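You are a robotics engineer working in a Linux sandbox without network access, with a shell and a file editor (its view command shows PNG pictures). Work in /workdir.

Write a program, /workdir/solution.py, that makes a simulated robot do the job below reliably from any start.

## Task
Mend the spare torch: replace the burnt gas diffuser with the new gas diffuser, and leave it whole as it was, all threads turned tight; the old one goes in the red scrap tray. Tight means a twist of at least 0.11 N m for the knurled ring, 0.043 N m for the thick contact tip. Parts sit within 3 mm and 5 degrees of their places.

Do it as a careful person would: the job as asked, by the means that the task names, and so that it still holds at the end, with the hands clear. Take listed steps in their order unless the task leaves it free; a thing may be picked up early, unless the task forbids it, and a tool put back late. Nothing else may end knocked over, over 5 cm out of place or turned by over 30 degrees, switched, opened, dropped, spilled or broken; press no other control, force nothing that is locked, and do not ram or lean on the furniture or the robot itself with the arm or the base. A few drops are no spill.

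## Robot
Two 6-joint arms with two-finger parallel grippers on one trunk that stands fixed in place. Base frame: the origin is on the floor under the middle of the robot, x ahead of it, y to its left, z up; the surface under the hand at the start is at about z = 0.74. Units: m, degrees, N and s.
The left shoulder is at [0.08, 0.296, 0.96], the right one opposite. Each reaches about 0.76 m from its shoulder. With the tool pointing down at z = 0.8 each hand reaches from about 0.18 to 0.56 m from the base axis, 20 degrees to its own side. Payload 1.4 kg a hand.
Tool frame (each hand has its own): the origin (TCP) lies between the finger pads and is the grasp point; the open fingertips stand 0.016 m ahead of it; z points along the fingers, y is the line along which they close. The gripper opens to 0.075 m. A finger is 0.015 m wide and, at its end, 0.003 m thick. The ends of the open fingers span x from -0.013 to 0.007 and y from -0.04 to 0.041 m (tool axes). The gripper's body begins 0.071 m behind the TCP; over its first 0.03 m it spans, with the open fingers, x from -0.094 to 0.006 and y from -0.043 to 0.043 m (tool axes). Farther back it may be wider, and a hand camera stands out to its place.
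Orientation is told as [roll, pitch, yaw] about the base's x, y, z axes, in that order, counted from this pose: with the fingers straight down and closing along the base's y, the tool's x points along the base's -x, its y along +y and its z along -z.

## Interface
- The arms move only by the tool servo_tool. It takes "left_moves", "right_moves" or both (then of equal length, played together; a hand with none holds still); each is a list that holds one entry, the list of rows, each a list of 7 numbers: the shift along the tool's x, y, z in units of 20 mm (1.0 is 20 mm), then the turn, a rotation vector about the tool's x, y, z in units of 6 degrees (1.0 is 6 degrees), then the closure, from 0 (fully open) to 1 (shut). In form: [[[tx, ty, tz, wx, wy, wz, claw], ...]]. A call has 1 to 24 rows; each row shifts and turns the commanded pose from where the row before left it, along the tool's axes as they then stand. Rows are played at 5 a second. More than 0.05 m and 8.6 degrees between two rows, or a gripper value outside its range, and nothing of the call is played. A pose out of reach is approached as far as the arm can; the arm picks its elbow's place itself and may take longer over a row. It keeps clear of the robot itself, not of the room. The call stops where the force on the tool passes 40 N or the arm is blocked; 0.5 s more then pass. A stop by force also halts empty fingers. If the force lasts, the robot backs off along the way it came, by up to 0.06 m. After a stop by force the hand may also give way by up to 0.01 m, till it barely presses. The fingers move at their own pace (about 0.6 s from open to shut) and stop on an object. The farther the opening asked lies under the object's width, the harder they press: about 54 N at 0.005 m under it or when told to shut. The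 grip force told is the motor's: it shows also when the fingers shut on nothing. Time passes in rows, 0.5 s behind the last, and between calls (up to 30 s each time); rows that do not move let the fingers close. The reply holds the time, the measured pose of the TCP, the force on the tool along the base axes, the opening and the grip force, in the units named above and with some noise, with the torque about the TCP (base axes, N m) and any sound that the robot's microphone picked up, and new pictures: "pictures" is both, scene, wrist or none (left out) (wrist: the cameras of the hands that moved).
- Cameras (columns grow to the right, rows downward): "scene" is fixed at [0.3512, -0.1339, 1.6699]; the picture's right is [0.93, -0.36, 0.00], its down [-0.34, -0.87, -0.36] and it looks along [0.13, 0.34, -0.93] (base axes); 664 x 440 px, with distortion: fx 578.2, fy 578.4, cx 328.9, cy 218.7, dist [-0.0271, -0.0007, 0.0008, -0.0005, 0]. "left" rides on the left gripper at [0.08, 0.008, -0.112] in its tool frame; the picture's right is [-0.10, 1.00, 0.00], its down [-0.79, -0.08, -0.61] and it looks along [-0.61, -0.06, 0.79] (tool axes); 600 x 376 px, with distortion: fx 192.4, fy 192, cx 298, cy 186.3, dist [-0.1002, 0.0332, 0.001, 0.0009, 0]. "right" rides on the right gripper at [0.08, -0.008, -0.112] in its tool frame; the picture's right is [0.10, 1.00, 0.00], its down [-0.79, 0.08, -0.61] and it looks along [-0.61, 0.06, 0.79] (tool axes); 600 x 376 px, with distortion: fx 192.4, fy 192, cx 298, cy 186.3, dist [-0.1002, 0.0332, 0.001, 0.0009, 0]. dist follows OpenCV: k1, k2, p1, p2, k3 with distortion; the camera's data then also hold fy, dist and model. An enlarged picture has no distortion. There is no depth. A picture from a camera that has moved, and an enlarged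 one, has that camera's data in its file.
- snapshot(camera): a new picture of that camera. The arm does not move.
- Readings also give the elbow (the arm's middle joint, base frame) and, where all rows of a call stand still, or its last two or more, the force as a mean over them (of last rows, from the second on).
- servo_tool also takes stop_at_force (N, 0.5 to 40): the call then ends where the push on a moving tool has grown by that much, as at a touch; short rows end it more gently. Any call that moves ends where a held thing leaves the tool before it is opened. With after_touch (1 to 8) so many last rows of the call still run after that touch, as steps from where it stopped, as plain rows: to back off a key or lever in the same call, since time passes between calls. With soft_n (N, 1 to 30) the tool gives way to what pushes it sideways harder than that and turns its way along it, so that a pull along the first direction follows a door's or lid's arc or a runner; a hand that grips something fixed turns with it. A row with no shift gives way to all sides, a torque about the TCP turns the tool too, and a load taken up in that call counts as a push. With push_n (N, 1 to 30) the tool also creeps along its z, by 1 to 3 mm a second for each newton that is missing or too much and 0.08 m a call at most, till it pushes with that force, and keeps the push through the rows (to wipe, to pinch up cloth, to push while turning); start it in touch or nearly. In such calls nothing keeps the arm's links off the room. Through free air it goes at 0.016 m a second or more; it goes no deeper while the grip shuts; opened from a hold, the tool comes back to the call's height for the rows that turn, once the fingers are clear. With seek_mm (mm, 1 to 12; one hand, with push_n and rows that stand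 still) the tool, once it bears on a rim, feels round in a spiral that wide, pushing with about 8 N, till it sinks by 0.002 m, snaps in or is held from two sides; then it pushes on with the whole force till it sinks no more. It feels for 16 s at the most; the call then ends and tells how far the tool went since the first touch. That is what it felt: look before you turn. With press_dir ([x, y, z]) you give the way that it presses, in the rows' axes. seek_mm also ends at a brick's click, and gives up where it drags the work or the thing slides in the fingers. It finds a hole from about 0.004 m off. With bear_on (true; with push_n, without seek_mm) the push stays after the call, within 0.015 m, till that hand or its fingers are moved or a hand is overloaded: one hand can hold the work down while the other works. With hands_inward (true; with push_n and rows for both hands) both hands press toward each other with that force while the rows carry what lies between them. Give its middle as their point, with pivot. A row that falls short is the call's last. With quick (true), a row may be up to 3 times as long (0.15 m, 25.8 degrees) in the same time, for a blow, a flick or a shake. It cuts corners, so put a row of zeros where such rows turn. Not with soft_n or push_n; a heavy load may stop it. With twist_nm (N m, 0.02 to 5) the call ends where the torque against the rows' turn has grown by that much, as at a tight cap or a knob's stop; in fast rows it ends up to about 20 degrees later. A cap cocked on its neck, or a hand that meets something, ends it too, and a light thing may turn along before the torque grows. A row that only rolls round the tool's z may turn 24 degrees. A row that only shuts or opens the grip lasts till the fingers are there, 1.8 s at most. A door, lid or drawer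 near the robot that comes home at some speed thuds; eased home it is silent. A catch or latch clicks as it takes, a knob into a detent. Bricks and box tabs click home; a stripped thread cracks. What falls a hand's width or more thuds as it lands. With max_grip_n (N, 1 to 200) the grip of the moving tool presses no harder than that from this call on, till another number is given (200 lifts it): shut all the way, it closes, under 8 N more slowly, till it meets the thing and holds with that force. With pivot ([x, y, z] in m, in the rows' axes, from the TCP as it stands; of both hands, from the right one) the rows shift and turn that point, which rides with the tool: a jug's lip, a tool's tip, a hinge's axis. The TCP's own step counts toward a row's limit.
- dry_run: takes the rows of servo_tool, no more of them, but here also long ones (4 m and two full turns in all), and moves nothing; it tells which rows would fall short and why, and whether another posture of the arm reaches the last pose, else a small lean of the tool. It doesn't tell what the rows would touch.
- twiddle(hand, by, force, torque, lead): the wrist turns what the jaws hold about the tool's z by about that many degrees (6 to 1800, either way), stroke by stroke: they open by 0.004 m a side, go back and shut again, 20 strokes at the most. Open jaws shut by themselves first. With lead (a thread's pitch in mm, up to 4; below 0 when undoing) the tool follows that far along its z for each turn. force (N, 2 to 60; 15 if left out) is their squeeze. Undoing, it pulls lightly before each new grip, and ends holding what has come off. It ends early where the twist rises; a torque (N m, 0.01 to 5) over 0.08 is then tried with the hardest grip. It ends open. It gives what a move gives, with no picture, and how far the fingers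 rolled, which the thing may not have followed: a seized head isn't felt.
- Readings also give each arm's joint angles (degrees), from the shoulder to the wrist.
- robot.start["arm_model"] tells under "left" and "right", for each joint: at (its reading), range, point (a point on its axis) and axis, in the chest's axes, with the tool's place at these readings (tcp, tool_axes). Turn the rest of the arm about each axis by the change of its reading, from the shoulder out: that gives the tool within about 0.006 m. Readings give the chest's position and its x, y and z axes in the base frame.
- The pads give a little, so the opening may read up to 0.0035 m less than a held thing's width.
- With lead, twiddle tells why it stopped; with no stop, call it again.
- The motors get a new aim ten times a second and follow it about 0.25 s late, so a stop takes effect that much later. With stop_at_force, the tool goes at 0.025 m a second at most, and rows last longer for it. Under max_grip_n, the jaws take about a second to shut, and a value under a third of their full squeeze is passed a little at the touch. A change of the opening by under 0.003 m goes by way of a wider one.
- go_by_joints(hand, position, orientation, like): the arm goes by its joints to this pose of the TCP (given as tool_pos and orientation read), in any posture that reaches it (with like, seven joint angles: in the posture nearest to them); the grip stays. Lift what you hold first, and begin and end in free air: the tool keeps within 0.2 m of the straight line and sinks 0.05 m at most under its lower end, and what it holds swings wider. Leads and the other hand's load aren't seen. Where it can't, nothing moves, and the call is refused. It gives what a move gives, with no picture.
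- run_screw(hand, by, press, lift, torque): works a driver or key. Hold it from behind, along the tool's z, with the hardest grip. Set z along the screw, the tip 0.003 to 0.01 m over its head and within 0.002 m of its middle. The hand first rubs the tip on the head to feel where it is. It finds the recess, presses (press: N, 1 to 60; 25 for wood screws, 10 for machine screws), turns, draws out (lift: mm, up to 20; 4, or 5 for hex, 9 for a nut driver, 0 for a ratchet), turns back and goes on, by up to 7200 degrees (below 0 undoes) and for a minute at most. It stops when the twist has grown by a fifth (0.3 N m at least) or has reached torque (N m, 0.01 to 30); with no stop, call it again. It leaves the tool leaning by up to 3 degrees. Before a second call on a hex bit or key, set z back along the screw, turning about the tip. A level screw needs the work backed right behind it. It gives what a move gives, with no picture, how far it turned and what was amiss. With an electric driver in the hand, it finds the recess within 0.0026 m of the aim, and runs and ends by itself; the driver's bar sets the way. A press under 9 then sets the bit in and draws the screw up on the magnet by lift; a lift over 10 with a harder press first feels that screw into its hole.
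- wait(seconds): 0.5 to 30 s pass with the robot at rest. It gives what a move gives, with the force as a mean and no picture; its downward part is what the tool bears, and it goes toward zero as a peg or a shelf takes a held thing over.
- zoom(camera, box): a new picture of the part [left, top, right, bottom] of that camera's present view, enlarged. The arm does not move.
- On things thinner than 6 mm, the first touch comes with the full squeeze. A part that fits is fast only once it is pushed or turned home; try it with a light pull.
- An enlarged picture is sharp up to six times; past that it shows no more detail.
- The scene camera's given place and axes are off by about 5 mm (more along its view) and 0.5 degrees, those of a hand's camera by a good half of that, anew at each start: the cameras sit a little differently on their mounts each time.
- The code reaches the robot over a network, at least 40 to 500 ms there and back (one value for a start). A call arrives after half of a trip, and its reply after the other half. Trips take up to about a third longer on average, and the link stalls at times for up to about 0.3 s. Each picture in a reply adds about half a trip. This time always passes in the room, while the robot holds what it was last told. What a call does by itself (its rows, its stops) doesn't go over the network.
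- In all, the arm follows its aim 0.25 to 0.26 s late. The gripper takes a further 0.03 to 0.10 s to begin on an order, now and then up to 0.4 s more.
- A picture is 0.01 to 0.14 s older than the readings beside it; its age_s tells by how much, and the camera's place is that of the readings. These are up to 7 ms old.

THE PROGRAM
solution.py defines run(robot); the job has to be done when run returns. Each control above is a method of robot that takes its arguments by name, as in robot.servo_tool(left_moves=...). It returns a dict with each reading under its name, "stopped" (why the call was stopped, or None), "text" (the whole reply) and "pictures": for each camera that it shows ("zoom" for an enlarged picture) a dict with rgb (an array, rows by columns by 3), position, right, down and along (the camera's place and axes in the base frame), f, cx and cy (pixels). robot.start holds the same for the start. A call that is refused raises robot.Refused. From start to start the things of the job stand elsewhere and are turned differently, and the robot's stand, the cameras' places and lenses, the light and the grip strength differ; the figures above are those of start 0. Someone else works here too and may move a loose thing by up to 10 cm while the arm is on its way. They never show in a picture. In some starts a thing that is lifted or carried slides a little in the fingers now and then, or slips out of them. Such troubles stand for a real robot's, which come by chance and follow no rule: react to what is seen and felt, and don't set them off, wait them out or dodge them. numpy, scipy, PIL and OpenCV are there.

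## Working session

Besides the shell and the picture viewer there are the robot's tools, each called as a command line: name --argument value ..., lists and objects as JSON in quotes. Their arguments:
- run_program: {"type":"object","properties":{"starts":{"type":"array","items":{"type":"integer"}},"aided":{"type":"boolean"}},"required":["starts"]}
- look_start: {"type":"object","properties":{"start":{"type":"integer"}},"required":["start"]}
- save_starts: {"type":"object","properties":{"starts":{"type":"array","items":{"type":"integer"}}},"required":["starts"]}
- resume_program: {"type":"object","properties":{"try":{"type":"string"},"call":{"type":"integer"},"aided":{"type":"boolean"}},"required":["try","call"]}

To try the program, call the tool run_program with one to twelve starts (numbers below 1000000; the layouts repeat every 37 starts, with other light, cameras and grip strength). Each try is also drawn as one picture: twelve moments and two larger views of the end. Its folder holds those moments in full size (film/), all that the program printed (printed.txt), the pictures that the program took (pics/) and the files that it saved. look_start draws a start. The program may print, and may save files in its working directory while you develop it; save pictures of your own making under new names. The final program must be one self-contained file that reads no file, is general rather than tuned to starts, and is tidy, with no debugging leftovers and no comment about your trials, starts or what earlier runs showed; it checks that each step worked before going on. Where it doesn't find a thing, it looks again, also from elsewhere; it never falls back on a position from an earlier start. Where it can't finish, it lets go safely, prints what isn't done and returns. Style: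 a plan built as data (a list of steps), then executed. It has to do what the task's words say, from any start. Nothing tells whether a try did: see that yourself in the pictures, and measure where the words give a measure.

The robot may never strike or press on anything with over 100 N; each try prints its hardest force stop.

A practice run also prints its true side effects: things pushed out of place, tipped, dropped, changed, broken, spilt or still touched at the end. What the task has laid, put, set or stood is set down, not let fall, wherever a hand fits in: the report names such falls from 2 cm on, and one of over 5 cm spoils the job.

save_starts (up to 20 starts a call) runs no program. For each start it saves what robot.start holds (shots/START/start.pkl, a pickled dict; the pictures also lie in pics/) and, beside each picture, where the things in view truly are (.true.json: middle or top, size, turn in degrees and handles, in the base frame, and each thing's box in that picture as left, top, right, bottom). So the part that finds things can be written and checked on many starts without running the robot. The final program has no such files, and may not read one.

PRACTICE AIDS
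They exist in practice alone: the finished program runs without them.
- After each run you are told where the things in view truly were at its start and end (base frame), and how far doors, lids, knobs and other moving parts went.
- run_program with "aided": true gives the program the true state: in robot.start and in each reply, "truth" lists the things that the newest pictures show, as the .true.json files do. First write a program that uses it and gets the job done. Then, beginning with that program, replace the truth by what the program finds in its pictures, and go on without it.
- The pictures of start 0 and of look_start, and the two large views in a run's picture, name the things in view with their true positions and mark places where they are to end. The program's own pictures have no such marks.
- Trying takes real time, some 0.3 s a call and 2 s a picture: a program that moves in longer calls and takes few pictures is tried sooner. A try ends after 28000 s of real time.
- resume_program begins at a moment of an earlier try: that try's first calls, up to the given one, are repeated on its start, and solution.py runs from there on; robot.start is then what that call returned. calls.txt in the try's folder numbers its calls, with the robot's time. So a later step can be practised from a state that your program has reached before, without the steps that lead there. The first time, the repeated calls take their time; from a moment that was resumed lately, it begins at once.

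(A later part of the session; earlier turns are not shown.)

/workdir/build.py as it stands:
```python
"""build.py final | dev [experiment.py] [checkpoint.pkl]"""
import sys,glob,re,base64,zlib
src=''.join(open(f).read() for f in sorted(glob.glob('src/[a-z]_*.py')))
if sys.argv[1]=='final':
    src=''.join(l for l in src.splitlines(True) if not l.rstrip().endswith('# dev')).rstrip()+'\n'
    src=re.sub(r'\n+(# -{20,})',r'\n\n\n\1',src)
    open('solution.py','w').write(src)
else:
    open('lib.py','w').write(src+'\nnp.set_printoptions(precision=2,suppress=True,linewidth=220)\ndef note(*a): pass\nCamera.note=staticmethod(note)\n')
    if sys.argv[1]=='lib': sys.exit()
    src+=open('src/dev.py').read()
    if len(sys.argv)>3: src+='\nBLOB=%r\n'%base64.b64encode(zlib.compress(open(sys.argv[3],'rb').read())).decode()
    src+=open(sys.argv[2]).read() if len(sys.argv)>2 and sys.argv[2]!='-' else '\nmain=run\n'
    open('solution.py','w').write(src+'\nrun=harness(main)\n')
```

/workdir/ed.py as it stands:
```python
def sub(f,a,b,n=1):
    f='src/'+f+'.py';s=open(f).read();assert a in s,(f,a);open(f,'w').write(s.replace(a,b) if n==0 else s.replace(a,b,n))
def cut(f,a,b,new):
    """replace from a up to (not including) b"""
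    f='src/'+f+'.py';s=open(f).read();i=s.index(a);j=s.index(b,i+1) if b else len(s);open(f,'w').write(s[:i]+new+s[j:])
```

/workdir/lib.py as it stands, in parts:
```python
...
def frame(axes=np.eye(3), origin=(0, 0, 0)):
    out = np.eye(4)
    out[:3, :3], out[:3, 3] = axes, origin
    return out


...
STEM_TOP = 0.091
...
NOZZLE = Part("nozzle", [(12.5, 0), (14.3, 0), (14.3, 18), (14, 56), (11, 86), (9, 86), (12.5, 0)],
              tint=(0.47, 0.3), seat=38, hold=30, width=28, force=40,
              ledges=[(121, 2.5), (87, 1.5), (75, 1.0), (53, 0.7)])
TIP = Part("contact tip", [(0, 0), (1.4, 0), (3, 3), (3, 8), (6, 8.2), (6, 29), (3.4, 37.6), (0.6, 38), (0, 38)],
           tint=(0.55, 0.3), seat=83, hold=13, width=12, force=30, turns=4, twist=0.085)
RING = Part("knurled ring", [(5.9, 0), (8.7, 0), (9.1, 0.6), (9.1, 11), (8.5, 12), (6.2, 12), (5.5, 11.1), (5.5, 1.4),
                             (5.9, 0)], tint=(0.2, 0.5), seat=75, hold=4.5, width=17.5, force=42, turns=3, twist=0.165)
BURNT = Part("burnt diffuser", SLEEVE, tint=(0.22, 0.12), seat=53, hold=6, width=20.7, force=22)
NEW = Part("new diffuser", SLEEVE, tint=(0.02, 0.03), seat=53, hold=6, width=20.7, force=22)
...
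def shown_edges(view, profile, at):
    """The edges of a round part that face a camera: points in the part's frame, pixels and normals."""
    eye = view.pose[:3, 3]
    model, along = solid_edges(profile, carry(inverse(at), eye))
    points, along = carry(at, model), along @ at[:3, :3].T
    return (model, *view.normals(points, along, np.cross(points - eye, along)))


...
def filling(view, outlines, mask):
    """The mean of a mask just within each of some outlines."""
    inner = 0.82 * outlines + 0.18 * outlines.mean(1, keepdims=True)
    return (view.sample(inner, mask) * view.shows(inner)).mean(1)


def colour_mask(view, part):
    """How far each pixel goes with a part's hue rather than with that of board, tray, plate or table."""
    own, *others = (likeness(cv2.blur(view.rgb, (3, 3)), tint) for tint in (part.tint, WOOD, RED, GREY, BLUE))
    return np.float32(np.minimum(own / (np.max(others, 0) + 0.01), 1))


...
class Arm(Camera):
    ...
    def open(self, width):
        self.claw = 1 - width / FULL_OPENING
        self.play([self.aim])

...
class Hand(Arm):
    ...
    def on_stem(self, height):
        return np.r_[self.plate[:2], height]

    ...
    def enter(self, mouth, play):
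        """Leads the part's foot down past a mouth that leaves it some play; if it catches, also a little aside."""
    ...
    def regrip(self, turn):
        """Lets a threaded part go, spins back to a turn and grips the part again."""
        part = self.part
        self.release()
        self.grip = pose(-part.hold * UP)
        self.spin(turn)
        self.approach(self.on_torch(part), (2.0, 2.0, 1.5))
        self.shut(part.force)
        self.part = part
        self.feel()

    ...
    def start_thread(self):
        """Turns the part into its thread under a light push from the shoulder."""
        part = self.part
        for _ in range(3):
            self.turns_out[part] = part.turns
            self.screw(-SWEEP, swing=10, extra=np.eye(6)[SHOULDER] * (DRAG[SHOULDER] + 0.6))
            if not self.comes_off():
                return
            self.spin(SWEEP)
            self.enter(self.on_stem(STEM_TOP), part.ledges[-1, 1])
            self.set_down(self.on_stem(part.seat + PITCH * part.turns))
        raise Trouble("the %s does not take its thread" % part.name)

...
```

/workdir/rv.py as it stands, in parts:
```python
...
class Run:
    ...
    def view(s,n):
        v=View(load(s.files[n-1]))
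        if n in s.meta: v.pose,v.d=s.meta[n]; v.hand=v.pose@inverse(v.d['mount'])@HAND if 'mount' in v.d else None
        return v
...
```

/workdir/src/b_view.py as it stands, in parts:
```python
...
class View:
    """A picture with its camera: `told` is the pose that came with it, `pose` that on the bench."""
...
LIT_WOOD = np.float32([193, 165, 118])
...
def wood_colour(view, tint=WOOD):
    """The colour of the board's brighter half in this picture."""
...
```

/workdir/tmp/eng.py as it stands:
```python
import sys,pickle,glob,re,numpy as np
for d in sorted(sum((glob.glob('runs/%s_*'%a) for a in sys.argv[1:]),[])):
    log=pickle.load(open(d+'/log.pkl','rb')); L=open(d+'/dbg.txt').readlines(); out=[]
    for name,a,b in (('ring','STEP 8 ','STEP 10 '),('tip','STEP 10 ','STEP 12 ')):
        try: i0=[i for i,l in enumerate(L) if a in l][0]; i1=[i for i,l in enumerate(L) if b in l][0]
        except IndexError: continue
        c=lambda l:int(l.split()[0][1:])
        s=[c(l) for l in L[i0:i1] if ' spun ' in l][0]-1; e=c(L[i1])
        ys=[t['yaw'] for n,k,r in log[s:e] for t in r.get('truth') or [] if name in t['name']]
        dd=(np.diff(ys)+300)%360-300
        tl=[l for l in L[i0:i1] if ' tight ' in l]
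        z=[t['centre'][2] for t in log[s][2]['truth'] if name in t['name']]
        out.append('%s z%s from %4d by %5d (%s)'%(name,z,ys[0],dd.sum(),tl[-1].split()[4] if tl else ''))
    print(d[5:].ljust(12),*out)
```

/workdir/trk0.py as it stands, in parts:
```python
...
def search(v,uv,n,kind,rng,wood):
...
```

```bash
cd /workdir && awk '/STEP 10 /,/STEP 11 /' runs/041_start482/dbg.txt | grep -v " settle \| locate " | cut -c1-190 | head -90
```

```text
#404 p103 630s STEP 10 start the contact tip in its thread
#404 p103 630s fetch left contact tip 12 [0. -0. 0.]
#410 p105 640s spot left contact tip [-18.24 135.68 4.01] [-18.27 135.37 4.02 -0. 0. ] 0.722
#412 p106 642s approached 1 [-18.27 135.37 4.02] [-17.8 135.7 18.2 -7.5 -0.2 0. ] foot [-17.7 135.71 5.25] [0.5 -0.1 1.4] 0.02 30 0.1
#415 p107 646s grasped [-18. 135.4 18.3 -7.4 -0.2 0.1] foot [-18.27 135.37 4.02] [0.5 -0. 0.1] -0.02 11.1 26.3
#416 p107 648s slid [-18.24 135.68 22.01] [-21.9 137.5 35.1 -7.6 0.4 0.1] foot [-22.34 137.49 20.83] [0.1 -0.1 -2.1] 0.01 11.1 25.9
#418 p109 648s inspect contact tip [-0.4 -0.1 -14.3 -0. 0.2 -0.1] [-0.8 0. -14.3 0. 2.1 0. ] 0.732 [-1.8 0.2 -12.8 0. 1. 0. ] 0.812
#423 p111 656s inspect contact tip [-1.8 0.2 -12.8 0. 1. 0. ] [-1.5 0.2 -12.8 0. 0.5 0. ] 0.741 [-1.1 0.2 -13.2 0. 0.8 0.1] 0.741
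#424 p111 658s slid [-0.59 0.15 97. ] [-0.7 -0.2 107.6 -24.7 -0.1 -0. ] foot [-1.95 0.54 94.79] [-1.4 0.4 0.6] -0.01 11.1 26.1
#431 p113 670s approached 1.15 [0.3 -0.31 95. ] [0.7 -1.2 107.5 -24.6 -0.5 -0.1] foot [-0.47 -0.5 94.73] [-0.6 0.2 -0.7] -0.02 11.1 25.7
#432 p113 673s heaved -10.7 -5.99 [-0.9 -0.2 101.5 -24.7 0.5 0.3] foot [-2.17 0.7 88.77] [-4.8 2.6 2. ] -0.02 11.1 26.2
#433 p113 678s wiggled [-0.8 0. 101.5 -24.7 0.6 0.2] foot [-2.13 0.94 88.78] [-2.8 1. 3.5] 0.01 11.1 26.3
#435 p114 680s slid [-0.59 0.15 97. ] [2.2 -0.2 112.1 -24.5 -0.9 0.2] foot [1.2 0.58 99.28] [2.3 -1.2 -0.7] 0 11.1 25.9
#436 p115 680s inspect contact tip [-1.5 0.2 -12.8 0. 0.5 0. ] [-1.2 0.1 -12.8 -0. -0.4 -0.1] 0.741 [-0.6 0.1 -13.5 -0. 0.2 -0.1] 0.705
#444 p117 695s approached 1.15 [0.3 -0.31 95. ] [1.9 -1. 107.9 -24.8 0.2 -0. ] foot [0.85 -0.4 95.18] [-0.7 0.5 -0.6] -0.04 11.1 25.5
#445 p117 698s heaved -11.2 -2.58 [1.5 -1.3 105.4 -24.9 0.8 -0.1] foot [0.36 -0.67 92.61] [-4.8 2.4 2.7] 0.02 11.1 26.3
#446 p117 703s wiggled [1.6 -1.4 105.4 -24.9 1. 0.1] foot [0.44 -0.64 92.63] [-3.8 1.9 2. ] -0.02 11.1 26.2
#448 p118 705s slid [-0.59 0.15 97. ] [4.8 -3.2 112. -24.9 -0.5 -0. ] foot [3.89 -2.67 99.26] [4.4 -2. -0.2] -0.03 11.1 26.5
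#449 p119 705s inspect contact tip [-1.2 0.1 -12.8 -0. -0.4 -0.1] [-1.2 0.1 -12.8 0. -0.4 -0. ] 0.643 [-0.9 0.2 -13.2 -0. 0.1 0.1] 0.688
#460 p122 724s approached 1.4 [-0.79 0.2 95.01] [0.3 -0.4 108.6 -24.8 1.1 -0. ] foot [-0.95 0.31 95.81] [-1.4 0.1 -1.2] -0.02 11.1 26.6
#461 p122 726s heaved -11.8 -7.17 [-0.8 0. 101.4 -24.8 1.9 0.1] foot [-2.13 0.85 88.66] [-1.7 1. 0.7] 0.01 11.1 26.4
#462 p122 731s wiggled [-1. -0.4 101.4 -24.9 2. 0. ] foot [-2.45 0.39 88.66] [-3.6 1.4 2.1] -0.02 11.1 26.1
#464 p123 733s slid [-0.59 0.15 97. ] [1. 0.3 108.9 -24.7 0.3 0. ] foot [-0.02 0.99 96.19] [4.8 -2.4 -2.1] 0.02 11.1 26
#465 p124 733s inspect contact tip [-1.2 0.1 -12.8 0. -0.4 -0. ] [-1.2 0.1 -12.8 0. -0.9 -0.1] 0.732 [-0.1 0.1 -13.8 -0. -0.7 0.1] 0.732
#477 p127 756s approached 1.4 [1.39 -0.81 94.98] [3.1 -1.4 107.4 -25.3 1.1 -0. ] foot [1.89 -0.66 94.67] [-0. -0.3 -0.8] 0.01 11.1 26
#478 p127 758s heaved -10.7 -1.98 [2.9 -1. 105.4 -25.3 1.3 -0. ] foot [1.66 -0.3 92.7 ] [-2.7 1.3 3.1] -0.04 11.1 26.1
#479 p127 763s wiggled [2.6 -1.5 105.4 -25.4 1.6 -0. ] foot [1.31 -0.73 92.69] [-3.3 1.8 2.6] -0.02 11.1 26.3
#481 p128 766s slid [-0.59 0.15 97. ] [1.4 -0.8 109.3 -24.8 0.9 -0.1] foot [0.24 -0.18 96.57] [4.6 -2.1 0.1] -0.04 11.1 25.8
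#482 p129 766s inspect contact tip [-1.2 0.1 -12.8 0. -0.9 -0.1] [-1. 0.2 -12.8 -0. -1.2 0. ] 0.75 [-0.1 0.2 -13.6 -0. -0.9 0.2] 0.75
#485 p131 768s approached 1.15 [-1.79 0.66 95.05] [-0.6 -0.2 108.5 -24.5 1.4 -0.1] foot [-1.68 0.5 95.8 ] [-2.6 1.2 -0.4] -0.05 11.1 26.5
#486 p131 771s heaved -11.8 -7.2 [-1. 0.4 101.3 -24.5 2.1 -0.1] foot [-2.18 1.16 88.62] [-1.6 1.1 0.8] 0.01 11.1 26.9
#487 p131 776s wiggled [-1.1 -0.1 101.5 -24.6 2.1 -0.1] foot [-2.33 0.68 88.8 ] [0.7 -0.1 2.4] 0.02 11.1 26
#489 p132 778s slid [-0.59 0.15 97. ] [0.8 -0.8 111.1 -24.6 0.9 0. ] foot [-0.16 -0.16 98.3 ] [1.4 -1. -1. ] 0.05 11.1 26
#490 p133 778s inspect contact tip [-1. 0.2 -12.8 -0. -1.2 0. ] [-0.9 0.2 -12.8 0. -1.6 -0. ] 0.745 [-0.1 0.1 -13.6 -0. -1.3 0.1] 0.75
#493 p135 781s approached 1.15 [2.38 -1.27 94.93] [3.7 -2.2 109. -24.7 0.8 -0. ] foot [2.82 -1.56 96.2 ] [-3.6 1.6 -0.7] 0.02 11.1 26.6
#494 p135 784s heaved -12.2 -3.81 [3. -1.8 105.1 -24.7 1.3 -0.1] foot [2.01 -1.16 92.39] [-2.5 1.8 3.2] 0 11.1 26.6
#495 p135 789s wiggled [2.7 -2.5 105. -24.7 1.4 -0.1] foot [1.68 -1.84 92.23] [-3.2 1.3 2.9] -0.01 11.1 26.4
#497 p136 791s slid [-0.59 0.15 97. ] [0.3 1.5 108.7 -24.5 2. 0. ] foot [-0.78 2.24 95.93] [1.8 -0.8 -1.2] 0.03 11.1 26.7
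#498 p137 791s inspect contact tip [-0.9 0.2 -12.8 0. -1.6 -0. ] [-1. 0.2 -12.8 -0. -1.6 0.1] 0.755 [0.7 0. -14.4 -0. -1.2 0.1] 0.679
#498 p137 791s TROUBLE lution.py", line 1739, in does step.action(self, step.part) ~~~~~~~~~~~^^^^^^^^^^^^^^^^^ File "solution.py", line 1694, in fit hand.enter(hand.on_stem(height), play) ~
#504 p139 799s inspect contact tip [-1. 0.2 -12.8 -0. -1.6 0.1] [-0.8 0. -12.8 0. -1.8 -0.2] 0.6 [-0.2 -0.5 -12.7 0. -2.6 -0.5] 0.627
#505 p139 801s slid [-17.3 135.6 18. ] [-15.8 134.9 30.7 -7.7 1.6 -0. ] foot [-16.89 135.08 17.91] [0.2 -0.2 1. ] -0.04 11.1 26.5
#509 p141 806s approached 1.15 [-15.29 135.25 16. ] [-14.8 135. 28.1 -7.7 1.5 0.1] foot [-15.89 135.24 15.3 ] [-1.8 0.1 1.1] 0 11.1 25.8
#510 p141 809s heaved -10.3 -2.29 [-15.1 135.7 25.8 -7.7 1.8 0.1] foot [-16.31 135.94 13.02] [-3.4 0.4 6.1] -0.03 11.1 26.5
#511 p141 814s wiggled [-15.3 134.7 26. -7.8 1.8 0.2] foot [-16.43 134.92 13.25] [-2.2 0.4 6.1] -0.03 11.1 26.2
#513 p142 816s slid [-17.3 135.6 18. ] [-14.2 134.6 33.2 -7.7 1.3 0.1] foot [-15.22 134.83 20.48] [1.9 -0.4 -1.4] -0.01 11.1 26.7
#514 p143 816s inspect contact tip [-0.8 0. -12.8 0. -1.8 -0.2] [-1.1 0.2 -12.8 0. -1.4 -0. ] 0.755 [-0.8 0.1 -13.3 -0. -1. 0. ] 0.732
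#517 p145 818s approached 1.15 [-15.29 135.25 16. ] [-15.5 134.8 27. -7.7 1.8 0.2] foot [-16.9 135.22 14.22] [-1.6 0.1 0.5] -0.04 11.1 26
#518 p145 821s heaved -9.22 -6.23 [-17.8 136.2 20.7 -7.6 2.7 0.1] foot [-19.44 136.62 8.01] [-0.9 0.1 0.9] 0.06 11.1 26.3
#520 p146 823s slid [-17.3 135.6 3.14] [-16.4 136.6 18.1 -7.6 1.8 0.1] foot [-17.88 137. 5.4 ] [2.6 -0.7 4. ] 0 11.1 26.3
#521 p146 825s slid [-17.3 135.6 -1.58] [-16.4 134.9 17.9 -7.8 1.8 0.1] foot [-17.8 135.33 5.18] [0.6 0. 9.6] 0.04 11.1 26.1
#526 p148 829s spot left contact tip [-17.8 135.33 4. ] [-16.59 135.23 4.01 -0. 0.01] 0.679
#530 p149 836s plate [4.5 3.7 0. ] [-0.36 -0.01 0.26]
#531 p150 836s make_out scene contact tip [-16.59 135.23 4.01] [-16.42 134.21 23.01] [-0. 0. 1.] 0.82
#531 p150 836s tray [5. -236. 56. 46. 28. 90.] True
#531 p150 836s fetch left contact tip 12 [0. -0. 0.]
#537 p152 848s spot left contact tip [-16.42 134.21 4. ] [-16.51 135.41 4.01 -0.01 0. ] 0.694
#539 p153 850s approached 1 [-16.51 135.41 4.01] [-15.8 135.8 17.3 -7.8 -0.2 0.1] foot [-15.72 135.8 4.32] [-0.3 -0.2 1.5] -0.07 30 0
#542 p154 853s grasped [-15.7 135.6 17.4 -7.8 -0.2 0.1] foot [-16.51 135.41 4.01] [-0.6 -0.1 -0. ] 0.03 11.3 27
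#543 p154 856s slid [-16.42 134.21 22. ] [-16.2 135.1 35.9 -7.9 -0.3 -0. ] foot [-16.97 134.84 22.55] [-0.1 0.5 -2.2] 0.02 11.3 26
#545 p156 856s inspect contact tip [-0.8 -0.3 -13.4 -0. 0.2 -0.1] [-1.5 -0. -13.4 0. 2.5 0. ] 0.661 [-2. 0. -12.6 -0. 1.9 -0. ] 0.679
#550 p158 864s inspect contact tip [-1.5 -0. -13.4 0. 2.5 0. ] [-2.1 0.1 -13.4 -0. 0.8 -0.2] 0.759 [-1.7 0.1 -13.9 -0. 1.2 -0.1] 0.732
#551 p158 866s slid [-1.26 0.08 97. ] [0.9 -0.9 113.6 -24.6 -1.3 0.3] foot [-0.61 0.05 100.16] [-4. 2.2 -0.8] -0.03 11 26.4
#557 p160 876s approached 1.15 [-0.38 -0.38 95. ] [0.7 -1.4 109. -25.2 -1.5 -0.1] foot [-0.83 -0.57 95.52] [-1.4 0.3 -0.8] -0.03 11 26
#558 p160 879s heaved -11.5 -6.95 [-0.1 0.1 102. -25.1 -0.3 0.1] foot [-1.82 1.06 88.6 ] [-4.2 2.2 2. ] 0 11 27.3
#559 p160 884s wiggled [-0.2 0.2 102.1 -25.1 -0.3 0.1] foot [-1.95 1.18 88.66] [-2.1 0.7 4.3] 0.01 11 26.4
#561 p161 886s slid [-1.26 0.08 97. ] [0.3 -0.4 112.5 -24.9 -1.3 0.1] foot [-1.31 0.48 99.07] [-0.5 0.5 -2.5] -0.03 11 25.6
#562 p162 886s inspect contact tip [-2.1 0.1 -13.4 -0. 0.8 -0.2] [-2. 0.2 -13.4 -0. 0.4 -0.1] 0.777 [-1.2 0.1 -14.3 0. 0.9 0. ] 0.732
#565 p164 889s approached 1.15 [-0.38 -0.38 95. ] [0.9 -1.2 107.8 -24.5 -1.1 0. ] foot [-0.68 -0.3 94.36] [-2.4 1.6 -0.2] -0.03 11 25.8
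#566 p164 891s heaved -10.4 -5.62 [-0.2 -0.2 102.2 -24.5 -0.3 0. ] foot [-1.92 0.83 88.77] [-3.8 2.2 1.9] 0.05 11 25.7
#567 p164 896s wiggled [-0.1 0.3 102.2 -24.5 -0.2 0.1] foot [-1.84 1.29 88.8 ] [-4.8 2.4 1.8] 0.01 11 26.3
#569 p165 899s slid [-1.26 0.08 97. ] [1.1 -0.3 112. -24.4 -0.8 0. ] foot [-0.52 0.7 98.61] [-0.1 -0. -2.2] 0.03 11 26.9
#570 p166 899s inspect contact tip [-2. 0.2 -13.4 -0. 0.4 -0.1] [-1.9 0.2 -13.4 0. 0.1 0. ] 0.741 [-1.2 0.2 -14.2 0. 0.6 0.1] 0.723
#586 p170 928s approached 1.7 [-1.47 0.13 95. ] [-0.4 -0.5 109.6 -24.6 -0.1 -0.6] foot [-2.07 0.38 96.22] [-1.6 0.7 -1.1] 0 11 25.9
#587 p170 931s heaved -12.2 -7.82 [-1.1 -0.3 101.8 -24.6 0.7 -0.4] foot [-2.91 0.64 88.42] [-2.5 0.9 2. ] -0.01 11 25.9
#589 p171 933s slid [-1.26 0.08 97. ] [1.6 0.7 112.2 -24.5 -0.2 0.3] foot [0.05 1.74 98.79] [0.5 -0.1 -1.7] -0.03 11 26.3
#590 p172 933s inspect contact tip [-1.9 0.2 -13.4 0. 0.1 0. ] [-1.7 0.3 -13.4 -0. -0.5 0.2] 0.786 [-1.3 0.2 -14. -0. -0.2 0.3] 0.768
#597 p174 946s approached 1.15 [0.71 -0.88 94.99] [2.1 -1.5 108.9 -25.2 -0.1 -0.4] foot [0.64 -0.67 95.46] [0.8 -0.6 -0.4] 0 11 26.7
#598 p174 948s heaved -11.5 -3.22 [2. -1.2 105.6 -25.3 0.2 -0.3] foot [0.46 -0.26 92.25] [-2.9 1.4 3.5] -0.01 11 26.5
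#599 p174 953s wiggled [1.8 -1.8 105.7 -25.2 0.2 -0.4] foot [0.29 -0.91 92.36] [0.1 0.1 4.4] -0.02 11 26.1
#601 p175 955s slid [-1.26 0.08 97. ] [0. -0.4 113.1 -24.9 0.1 -0.4] foot [-1.49 0.54 99.71] [-0. 0.2 -2.2] -0.03 11 26.2
#602 p176 955s inspect contact tip [-1.7 0.3 -13.4 -0. -0.5 0.2] [-1.7 0.2 -13.4 -0. -0.5 0.1] 0.786 [-0.8 0.1 -14.4 -0. -0.1 0.2] 0.741
#613 p179 975s approached 1.4 [-2.47 0.59 95.02] [-1.3 -0.3 108.1 -24.6 0.6 -0.4] foot [-2.9 0.59 94.71] [2.1 -1.2 0.4] -0.05 11 26
#614 p179 978s heaved -10.7 -6.06 [-0.6 -0.1 102. -24.7 0.9 -0.3] foot [-2.3 0.86 88.66] [-1.1 0.7 3.2] 0.02 11 26
#615 p179 983s wiggled [-0.9 -0.7 102. -24.8 1. -0.3] foot [-2.61 0.27 88.61] [-2.9 1.6 3.1] 0 11 25.9
#617 p180 985s slid [-1.26 0.08 97. ] [0.5 0.6 110.3 -24.5 0.4 -0.2] foot [-1.07 1.51 96.91] [-0.1 -0.2 -2. ] 0.02 11 26.5
#618 p181 985s inspect contact tip [-1.7 0.2 -13.4 -0. -0.5 0.1] [-1.6 0.3 -13.4 -0. -0.8 0.1] 0.723 [-0.4 0.2 -14.6 -0. -0.5 0.3] 0.696
#621 p183 988s approached 1.15 [1.71 -1.34 94.97] [3.6 -2.2 110. -24.4 0.4 -0.3] foot [2.07 -1.34 96.62] [-4.6 2.2 -0.8] -0.04 11 26.3
#622 p183 990s heaved -12.6 -4 [2.4 -2.2 106. -24.5 1. -0.4] foot [0.81 -1.25 92.65] [-0.5 0.4 3.8] -0.03 11 26.8
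#623 p183 996s wiggled [2.5 -2. 105.9 -24.5 1. -0.4] foot [0.92 -1.03 92.56] [-1.7 0.7 3.8] 0.02 11 25.9
```

```bash
cd /workdir && cat > tmp/ent.py <<'E'
import glob,re,sys,numpy as np
step=sys.argv[1];fin=[];out=[]
for d in sorted(glob.glob('runs/02[2-9]_start*')+glob.glob('runs/0[3-9]*_start*')):
    try: txt=open(d+'/dbg.txt').read()
    except: continue
    m=re.search(r'STEP \d+ '+step+r'(.*?)(STEP|\Z)',txt,re.S)
    if not m: continue
    seq=[];done=False
    for l in m[1].split('\n'):
        k=l.split()[3:4]
        if k==['spun'] : done=True;break
        if k in(['heaved'],['wiggled'],['slid']):
            z=float(re.search(r'foot \[(.*?)\]',l)[1].split()[2])
            if k==['wiggled']: seq[-1]=('w',z)
            elif k==['heaved']: seq.append(('h',z))
            last=z
    if done: fin.append(last)
    if len(seq)>1 or (seq and seq[0][0]=='w'): print(d[5:],' '.join('%s%.1f'%s for s in seq[:12]),'rest',last if done else None)
print(len(fin),np.sort(fin).round(1))
E
python3 tmp/ent.py "start the contact tip"; echo; python3 tmp/ent.py "start the knurled"
```

```text
025_start44 w85.9 rest 85.55
025_start46 w86.6 rest 85.76
032_start76 w10.8 h5.8 h87.3 rest 86.36
041_start482 w88.8 w92.6 w88.7 w92.7 w88.8 w92.2 w13.2 h8.0 w88.7 w88.8 h88.4 w92.4 rest 87.1
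66 [85.2 85.4 85.6 85.8 85.8 85.9 86.4 86.6 86.6 86.6 86.7 86.7 86.8 86.8
 86.8 86.8 86.8 86.8 86.9 86.9 87.  87.  87.  87.  87.  87.  87.  87.
 87.  87.  87.  87.  87.  87.  87.  87.  87.1 87.1 87.1 87.1 87.1 87.1
 87.1 87.1 87.2 87.2 87.2 87.2 87.2 87.2 87.3 87.3 87.3 87.3 87.3 87.4
 87.4 87.4 87.4 87.5 87.5 87.5 87.6 87.8 88.5 88.6]

025_start38 w85.8 rest 77.43
026_start51 w85.2 rest 77.39
026_start52 w84.0 rest 78.26
026_start53 w82.9 rest 77.24
026_start74 w84.4 rest 77.83
026_start76 w89.3 w87.9 rest 78.05
027_start48 w90.1 w86.7 rest 77.22
027_start53 w84.6 rest 76.87
027_start77 w85.4 rest 77.58
027_start80 w84.5 rest 77.08
028_start113 w82.9 rest 77.57
030_start7 w84.0 rest 77.66
030_start81 w84.5 rest 77.72
031_start113 w83.5 rest 77.78
031_start76 w86.3 rest 79.3
032_start38 w83.7 rest 77.15
032_start52 w84.2 rest 78.2
032_start76 w84.1 rest 77.76
033_start118 w83.1 rest 77.36
033_start121 w86.8 rest 77.1
033_start130 w90.5 w84.5 rest 77.32
033_start150 w90.9 w91.3 w83.4 rest 77.62
033_start76 w84.7 rest 77.63
041_start447 w84.2 rest 77.21
041_start501 w84.3 rest 77.68
66 [76.9 77.  77.1 77.1 77.1 77.2 77.2 77.2 77.2 77.2 77.2 77.2 77.3 77.4
 77.4 77.4 77.4 77.4 77.4 77.5 77.5 77.5 77.5 77.5 77.6 77.6 77.6 77.6
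 77.6 77.6 77.7 77.7 77.7 77.7 77.7 77.7 77.7 77.8 77.8 77.8 77.8 77.8
 77.8 77.8 77.8 77.9 77.9 77.9 77.9 78.  78.  78.  78.  78.  78.1 78.1
 78.1 78.1 78.1 78.2 78.3 78.3 78.3 78.7 79.1 79.3]
```

```bash
cd /workdir && python3 - <<'E'
from ed import *
sub('c_parts','tint=(0.55, 0.3), seat=83, hold=13, width=12, force=30, turns=4, twist=0.085)','tint=(0.55, 0.3), seat=83, hold=13, width=12, force=30, ledges=[(91.8, 0.7)], turns=4, twist=0.085)')
sub('e_hand','''        part = self.part
        for _ in range(3):
            self.turns_out[part] = part.turns''','''        part = self.part
        height, play = part.ledges[-1]
        for _ in range(3):
            self.turns_out[part] = part.turns''')
sub('e_hand','self.enter(self.on_stem(STEM_TOP), part.ledges[-1, 1])','self.enter(self.on_stem(height), play)')
E
python3 build.py dev - && python3 -c "import solution"; python3 tmp/eng.py 041; cat > tmp/tints.py <<'E'
import sys;sys.path.insert(0,'/workdir')
from rv import *
import re,collections
P={p.name:p for p in (NOZZLE,TIP,RING,BURNT,NEW)}
res=collections.defaultdict(list)
for d in sorted(glob.glob('runs/0[34]*_start*')+glob.glob('runs/02[6-9]_start*')):
    try: R=Run(d.split('/')[1])
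    except Exception as e: continue
    if R.dir!=d: continue
    txt=open(d+'/dbg.txt').read()
    if 'STEP 0 ' not in txt: continue
    gains={}
    for side in ('scene','left','right'):
        ns=[n for n,(p,m) in R.meta.items() if m.get('side','scene')==side]
        if len(ns)>=3: gains[side]=LIT_WOOD/wood_colour(R.view(ns[0 if side=='scene' else 1]))
    seen=set()
    for m in re.finditer(r'p(\d+) \S+ on_stem (left|right) (.*?) \[(.*?)\] (\S+) (\S+)$',txt,re.M):
        n,side,name,at,share,filled=m.groups();part=P[name]
        if name in seen: continue
        seen.add(name)
        v=R.view(int(n));v.rgb=v.rgb*gains[side];at=frame(origin=np.array(at.split(),float)/1e3)
        f=filling(v,shown_edges(v,part.profile,at)[1][None],colour_mask(v,part))[0]
        res[name].append((round(float(f*float(share)),2),round(float(filled)*float(share),2),d[5:]))
for k,v in res.items():
    v.sort();print(k,len(v),np.percentile([x[0] for x in v],[0,5,50]),np.percentile([x[1] for x in v],[0,5,50]),v[:4])
E
python3 tmp/tints.py
```

```text
041_start31 
041_start387 ring z[0.834] from  -69 by -1093 (-0.0444) tip z[0.856] from  -33 by -1441 (0.00556)
041_start447 ring z[0.834] from  -72 by -1098 (-0.0278) tip z[0.856] from  -34 by -1441 (0.00556)
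041_start466 ring z[0.834] from  -69 by -1094 (-0.0278) tip z[0.856] from  -28 by -1441 (-0.0111)
041_start482 ring z[0.834] from  -72 by -1093 (-0.0222) tip z[0.856] from  -73 by -1441 (-4.17e-15)
041_start501 ring z[0.834] from  -69 by -1095 (-0.0444) tip z[0.856] from  -30 by -1439 (-0.00556)
nozzle 58 [0.56 0.56 0.63] [0.56 0.56 0.62] [(0.56, 0.56, '027_start79'), (0.56, 0.56, '027_start81'), (0.56, 0.56, '027_start82'), (0.56, 0.56, '041_start447')]
contact tip 58 [0.64 0.73 0.79] [0.63 0.73 0.79] [(0.64, 0.63, '033_start121'), (0.7, 0.7, '041_start501'), (0.71, 0.71, '041_start31'), (0.73, 0.73, '028_start81')]
knurled ring 57 [0.62 0.65 0.71] [0.62 0.65 0.71] [(0.62, 0.62, '031_start52'), (0.63, 0.63, '026_start52'), (0.63, 0.63, '032_start52'), (0.65, 0.65, '027_start78')]
burnt diffuser 57 [0.46 0.5  0.56] [0.46 0.5  0.56] [(0.46, 0.46, '027_start81'), (0.49, 0.49, '026_start53'), (0.49, 0.49, '027_start53'), (0.5, 0.5, '027_start2')]
new diffuser 1 [0.49 0.49 0.49] [0.49 0.49 0.49] [(0.49, 0.49, '033_start130')]
```

```bash
cd /workdir && cat > e21.py <<'E'

def main(robot):
    if np.percentile(robot.start['pictures']['left']['rgb'], 97) > 100 and np.percentile(robot.start['pictures']['scene']['rgb'], 97) > 185:
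        init = View.__init__
        def dark(self, picture):
            init(self, picture); self.rgb = np.round(107 * (self.rgb / 255) ** 1.25 + np.random.randn(*self.rgb.shape)).astype(np.float32).clip(0, 255)
        View.__init__ = dark
        print('(darkened)')
    job_run(robot)
job_run = run
E
python3 build.py dev e21.py && python3 -c "import solution"
```

```text
(no output)
```

run_program --starts '[31,482,113,150,29,22]' --aided true

```text
start 31: the program ran to its end; ended at 1099 s after 619 calls; force stops 0; side effects: none; picture: runs/042_start31/film.png
truly, at the start (base frame, m): new gas diffuser middle [0.57, 0.011, 0.761], turned 122.0 degrees; thick contact tip middle [0.502, 0.15, 0.852], turned -90.0 degrees; copper nozzle middle [0.502, 0.15, 0.831], turned -90.0 degrees; scrap top [0.51, -0.085, 0.754], turned -90.0 degrees; spare torch neck middle [0.555, 0.15, 0.795], turned -90.0 degrees; red scrap tray middle [0.51, -0.085, 0.762], turned -90.0 degrees; torch parts board middle [0.57, 0.15, 0.751], turned -90.0 degrees
truly, at the end (base frame, m): thick contact tip middle [0.501, 0.15, 0.852], turned -35.0 degrees; copper nozzle middle [0.501, 0.15, 0.831], turned -94.0 degrees; burnt gas diffuser middle [0.512, -0.087, 0.765], turned -112.0 degrees; scrap top [0.51, -0.085, 0.754], turned -90.0 degrees
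Could not slide the new diffuser on yet: the new diffuser is not where it was.
The torch is mended.

start 482: the program ran to its end; ended at 957 s after 629 calls; force stops 0; side effects: none; picture: runs/042_start482/film.png
truly, at the start (base frame, m): new gas diffuser middle [0.379, 0.052, 0.751], turned 153.0 degrees; thick contact tip middle [0.452, 0.1, 0.852], turned -90.0 degrees; copper nozzle middle [0.452, 0.1, 0.831], turned -90.0 degrees; scrap top [0.46, -0.135, 0.754], turned -90.0 degrees; spare torch neck middle [0.505, 0.1, 0.795], turned -90.0 degrees; red scrap tray middle [0.46, -0.135, 0.762], turned -90.0 degrees; torch parts board middle [0.52, 0.1, 0.751], turned -90.0 degrees
truly, at the end (base frame, m): new gas diffuser middle [0.451, 0.1, 0.814], turned 130.0 degrees; thick contact tip middle [0.451, 0.1, 0.852], turned -30.0 degrees; copper nozzle middle [0.451, 0.1, 0.831], turned -91.0 degrees; burnt gas diffuser middle [0.459, -0.137, 0.765], turned -112.0 degrees; scrap top [0.46, -0.135, 0.754], turned -90.0 degrees
The torch is mended.

start 113: the program ran to its end; ended at 1446 s after 806 calls; force stops 0; side effects: none; picture: runs/042_start113/film.png
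truly, at the start (base frame, m): new gas diffuser middle [0.566, -0.071, 0.761], turned -139.0 degrees; thick contact tip middle [0.502, 0.05, 0.852], turned -90.0 degrees; copper nozzle middle [0.502, 0.05, 0.831], turned -90.0 degrees; scrap top [0.51, -0.185, 0.754], turned -90.0 degrees; red scrap tray middle [0.51, -0.185, 0.762], turned -90.0 degrees; spare torch neck middle [0.555, 0.05, 0.795], turned -90.0 degrees; torch parts board middle [0.57, 0.05, 0.751], turned -90.0 degrees
truly, at the end (base frame, m): new gas diffuser middle [0.502, 0.05, 0.814], turned -144.0 degrees; knurled ring middle [0.502, 0.05, 0.831], turned -66.0 degrees; thick contact tip middle [0.456, 0.137, 0.756], turned 40.0 degrees; copper nozzle middle [0.391, 0.309, 0.783], turned -61.0 degrees; burnt gas diffuser middle [0.515, -0.18, 0.765], turned -132.0 degrees; scrap top [0.51, -0.185, 0.754], turned -90.0 degrees
(darkened)
Could not start the contact tip in its thread yet: a move ended early (stopped in row 12 (left hand): the held thing left the tool; the commanded pose is now the measured one).
Could not start the contact tip in its thread yet: the contact tip does not go into its place.
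Could not start the contact tip in its thread yet: the contact tip is not where it was.
Could not start the contact tip in its thread yet: the contact tip is not in the fingers.
Could not start the contact tip in its thread yet: the contact tip is not in the fingers.
Could not start the contact tip in its thread yet: the contact tip is not in the fingers.
Could not start the contact tip in its thread yet: the contact tip is not in the fingers.
Could not start the contact tip in its thread yet: the contact tip is not in the fingers.
Not done: start the contact tip in its thread; tighten the contact tip; press the nozzle on; see that the burnt diffuser is still in the tray; take the hands clear.

start 150: the program ran to its end; ended at 1222 s after 724 calls; force stops 0; side effects: none; picture: runs/042_start150/film.png
truly, at the start (base frame, m): new gas diffuser middle [0.566, -0.071, 0.761], turned -139.0 degrees; thick contact tip middle [0.502, 0.05, 0.852], turned -90.0 degrees; copper nozzle middle [0.502, 0.05, 0.831], turned -90.0 degrees; scrap top [0.51, -0.185, 0.754], turned -90.0 degrees; red scrap tray middle [0.51, -0.185, 0.762], turned -90.0 degrees; spare torch neck middle [0.555, 0.05, 0.795], turned -90.0 degrees; torch parts board middle [0.57, 0.05, 0.751], turned -90.0 degrees
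truly, at the end (base frame, m): new gas diffuser middle [0.5, 0.051, 0.814], turned -143.0 degrees; copper nozzle middle [0.501, 0.05, 0.831], turned -89.0 degrees; burnt gas diffuser middle [0.507, -0.184, 0.765], turned -140.0 degrees; scrap top [0.509, -0.185, 0.754], turned -90.0 degrees
(darkened)
The torch is mended.

start 29: the program ran to its end; ended at 990 s after 609 calls; force stops 0; side effects: none; picture: runs/042_start29/film.png
truly, at the start (base frame, m): new gas diffuser middle [0.342, -0.021, 0.751], turned -128.0 degrees; thick contact tip middle [0.452, 0.1, 0.852], turned -90.0 degrees; copper nozzle middle [0.452, 0.1, 0.831], turned -90.0 degrees; scrap top [0.519, -0.055, 0.754], turned 57.0 degrees; spare torch neck middle [0.505, 0.1, 0.795], turned -90.0 degrees; torch parts board middle [0.52, 0.1, 0.751], turned -90.0 degrees; red scrap tray middle [0.519, -0.055, 0.762], turned 57.0 degrees
truly, at the end (base frame, m): new gas diffuser middle [0.451, 0.101, 0.814], turned -93.0 degrees; thick contact tip middle [0.451, 0.101, 0.852], turned -32.0 degrees; copper nozzle middle [0.451, 0.101, 0.832], turned -91.0 degrees; burnt gas diffuser middle [0.524, -0.06, 0.765], turned -103.0 degrees; scrap top [0.519, -0.055, 0.754], turned 57.0 degrees
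(darkened)
The torch is mended.

start 22: the program ran to its end; ended at 1029 s after 605 calls; force stops 0; side effects: none; picture: runs/042_start22/film.png
truly, at the start (base frame, m): new gas diffuser middle [0.357, 0.06, 0.751], turned 38.0 degrees; copper nozzle middle [0.452, 0.1, 0.831], turned -90.0 degrees; scrap top [0.46, -0.135, 0.754], turned -90.0 degrees; spare torch neck middle [0.504, 0.1, 0.795], turned -90.0 degrees; red scrap tray middle [0.46, -0.135, 0.762], turned -90.0 degrees; torch parts board middle [0.52, 0.1, 0.751], turned -90.0 degrees
truly, at the end (base frame, m): new gas diffuser middle [0.452, 0.1, 0.814], turned 49.0 degrees; thick contact tip middle [0.452, 0.1, 0.852], turned -31.0 degrees; copper nozzle middle [0.452, 0.1, 0.831], turned -89.0 degrees; burnt gas diffuser middle [0.46, -0.135, 0.765], turned -113.0 degrees; scrap top [0.46, -0.135, 0.754], turned -90.0 degrees
(darkened)
The torch is mended.
```

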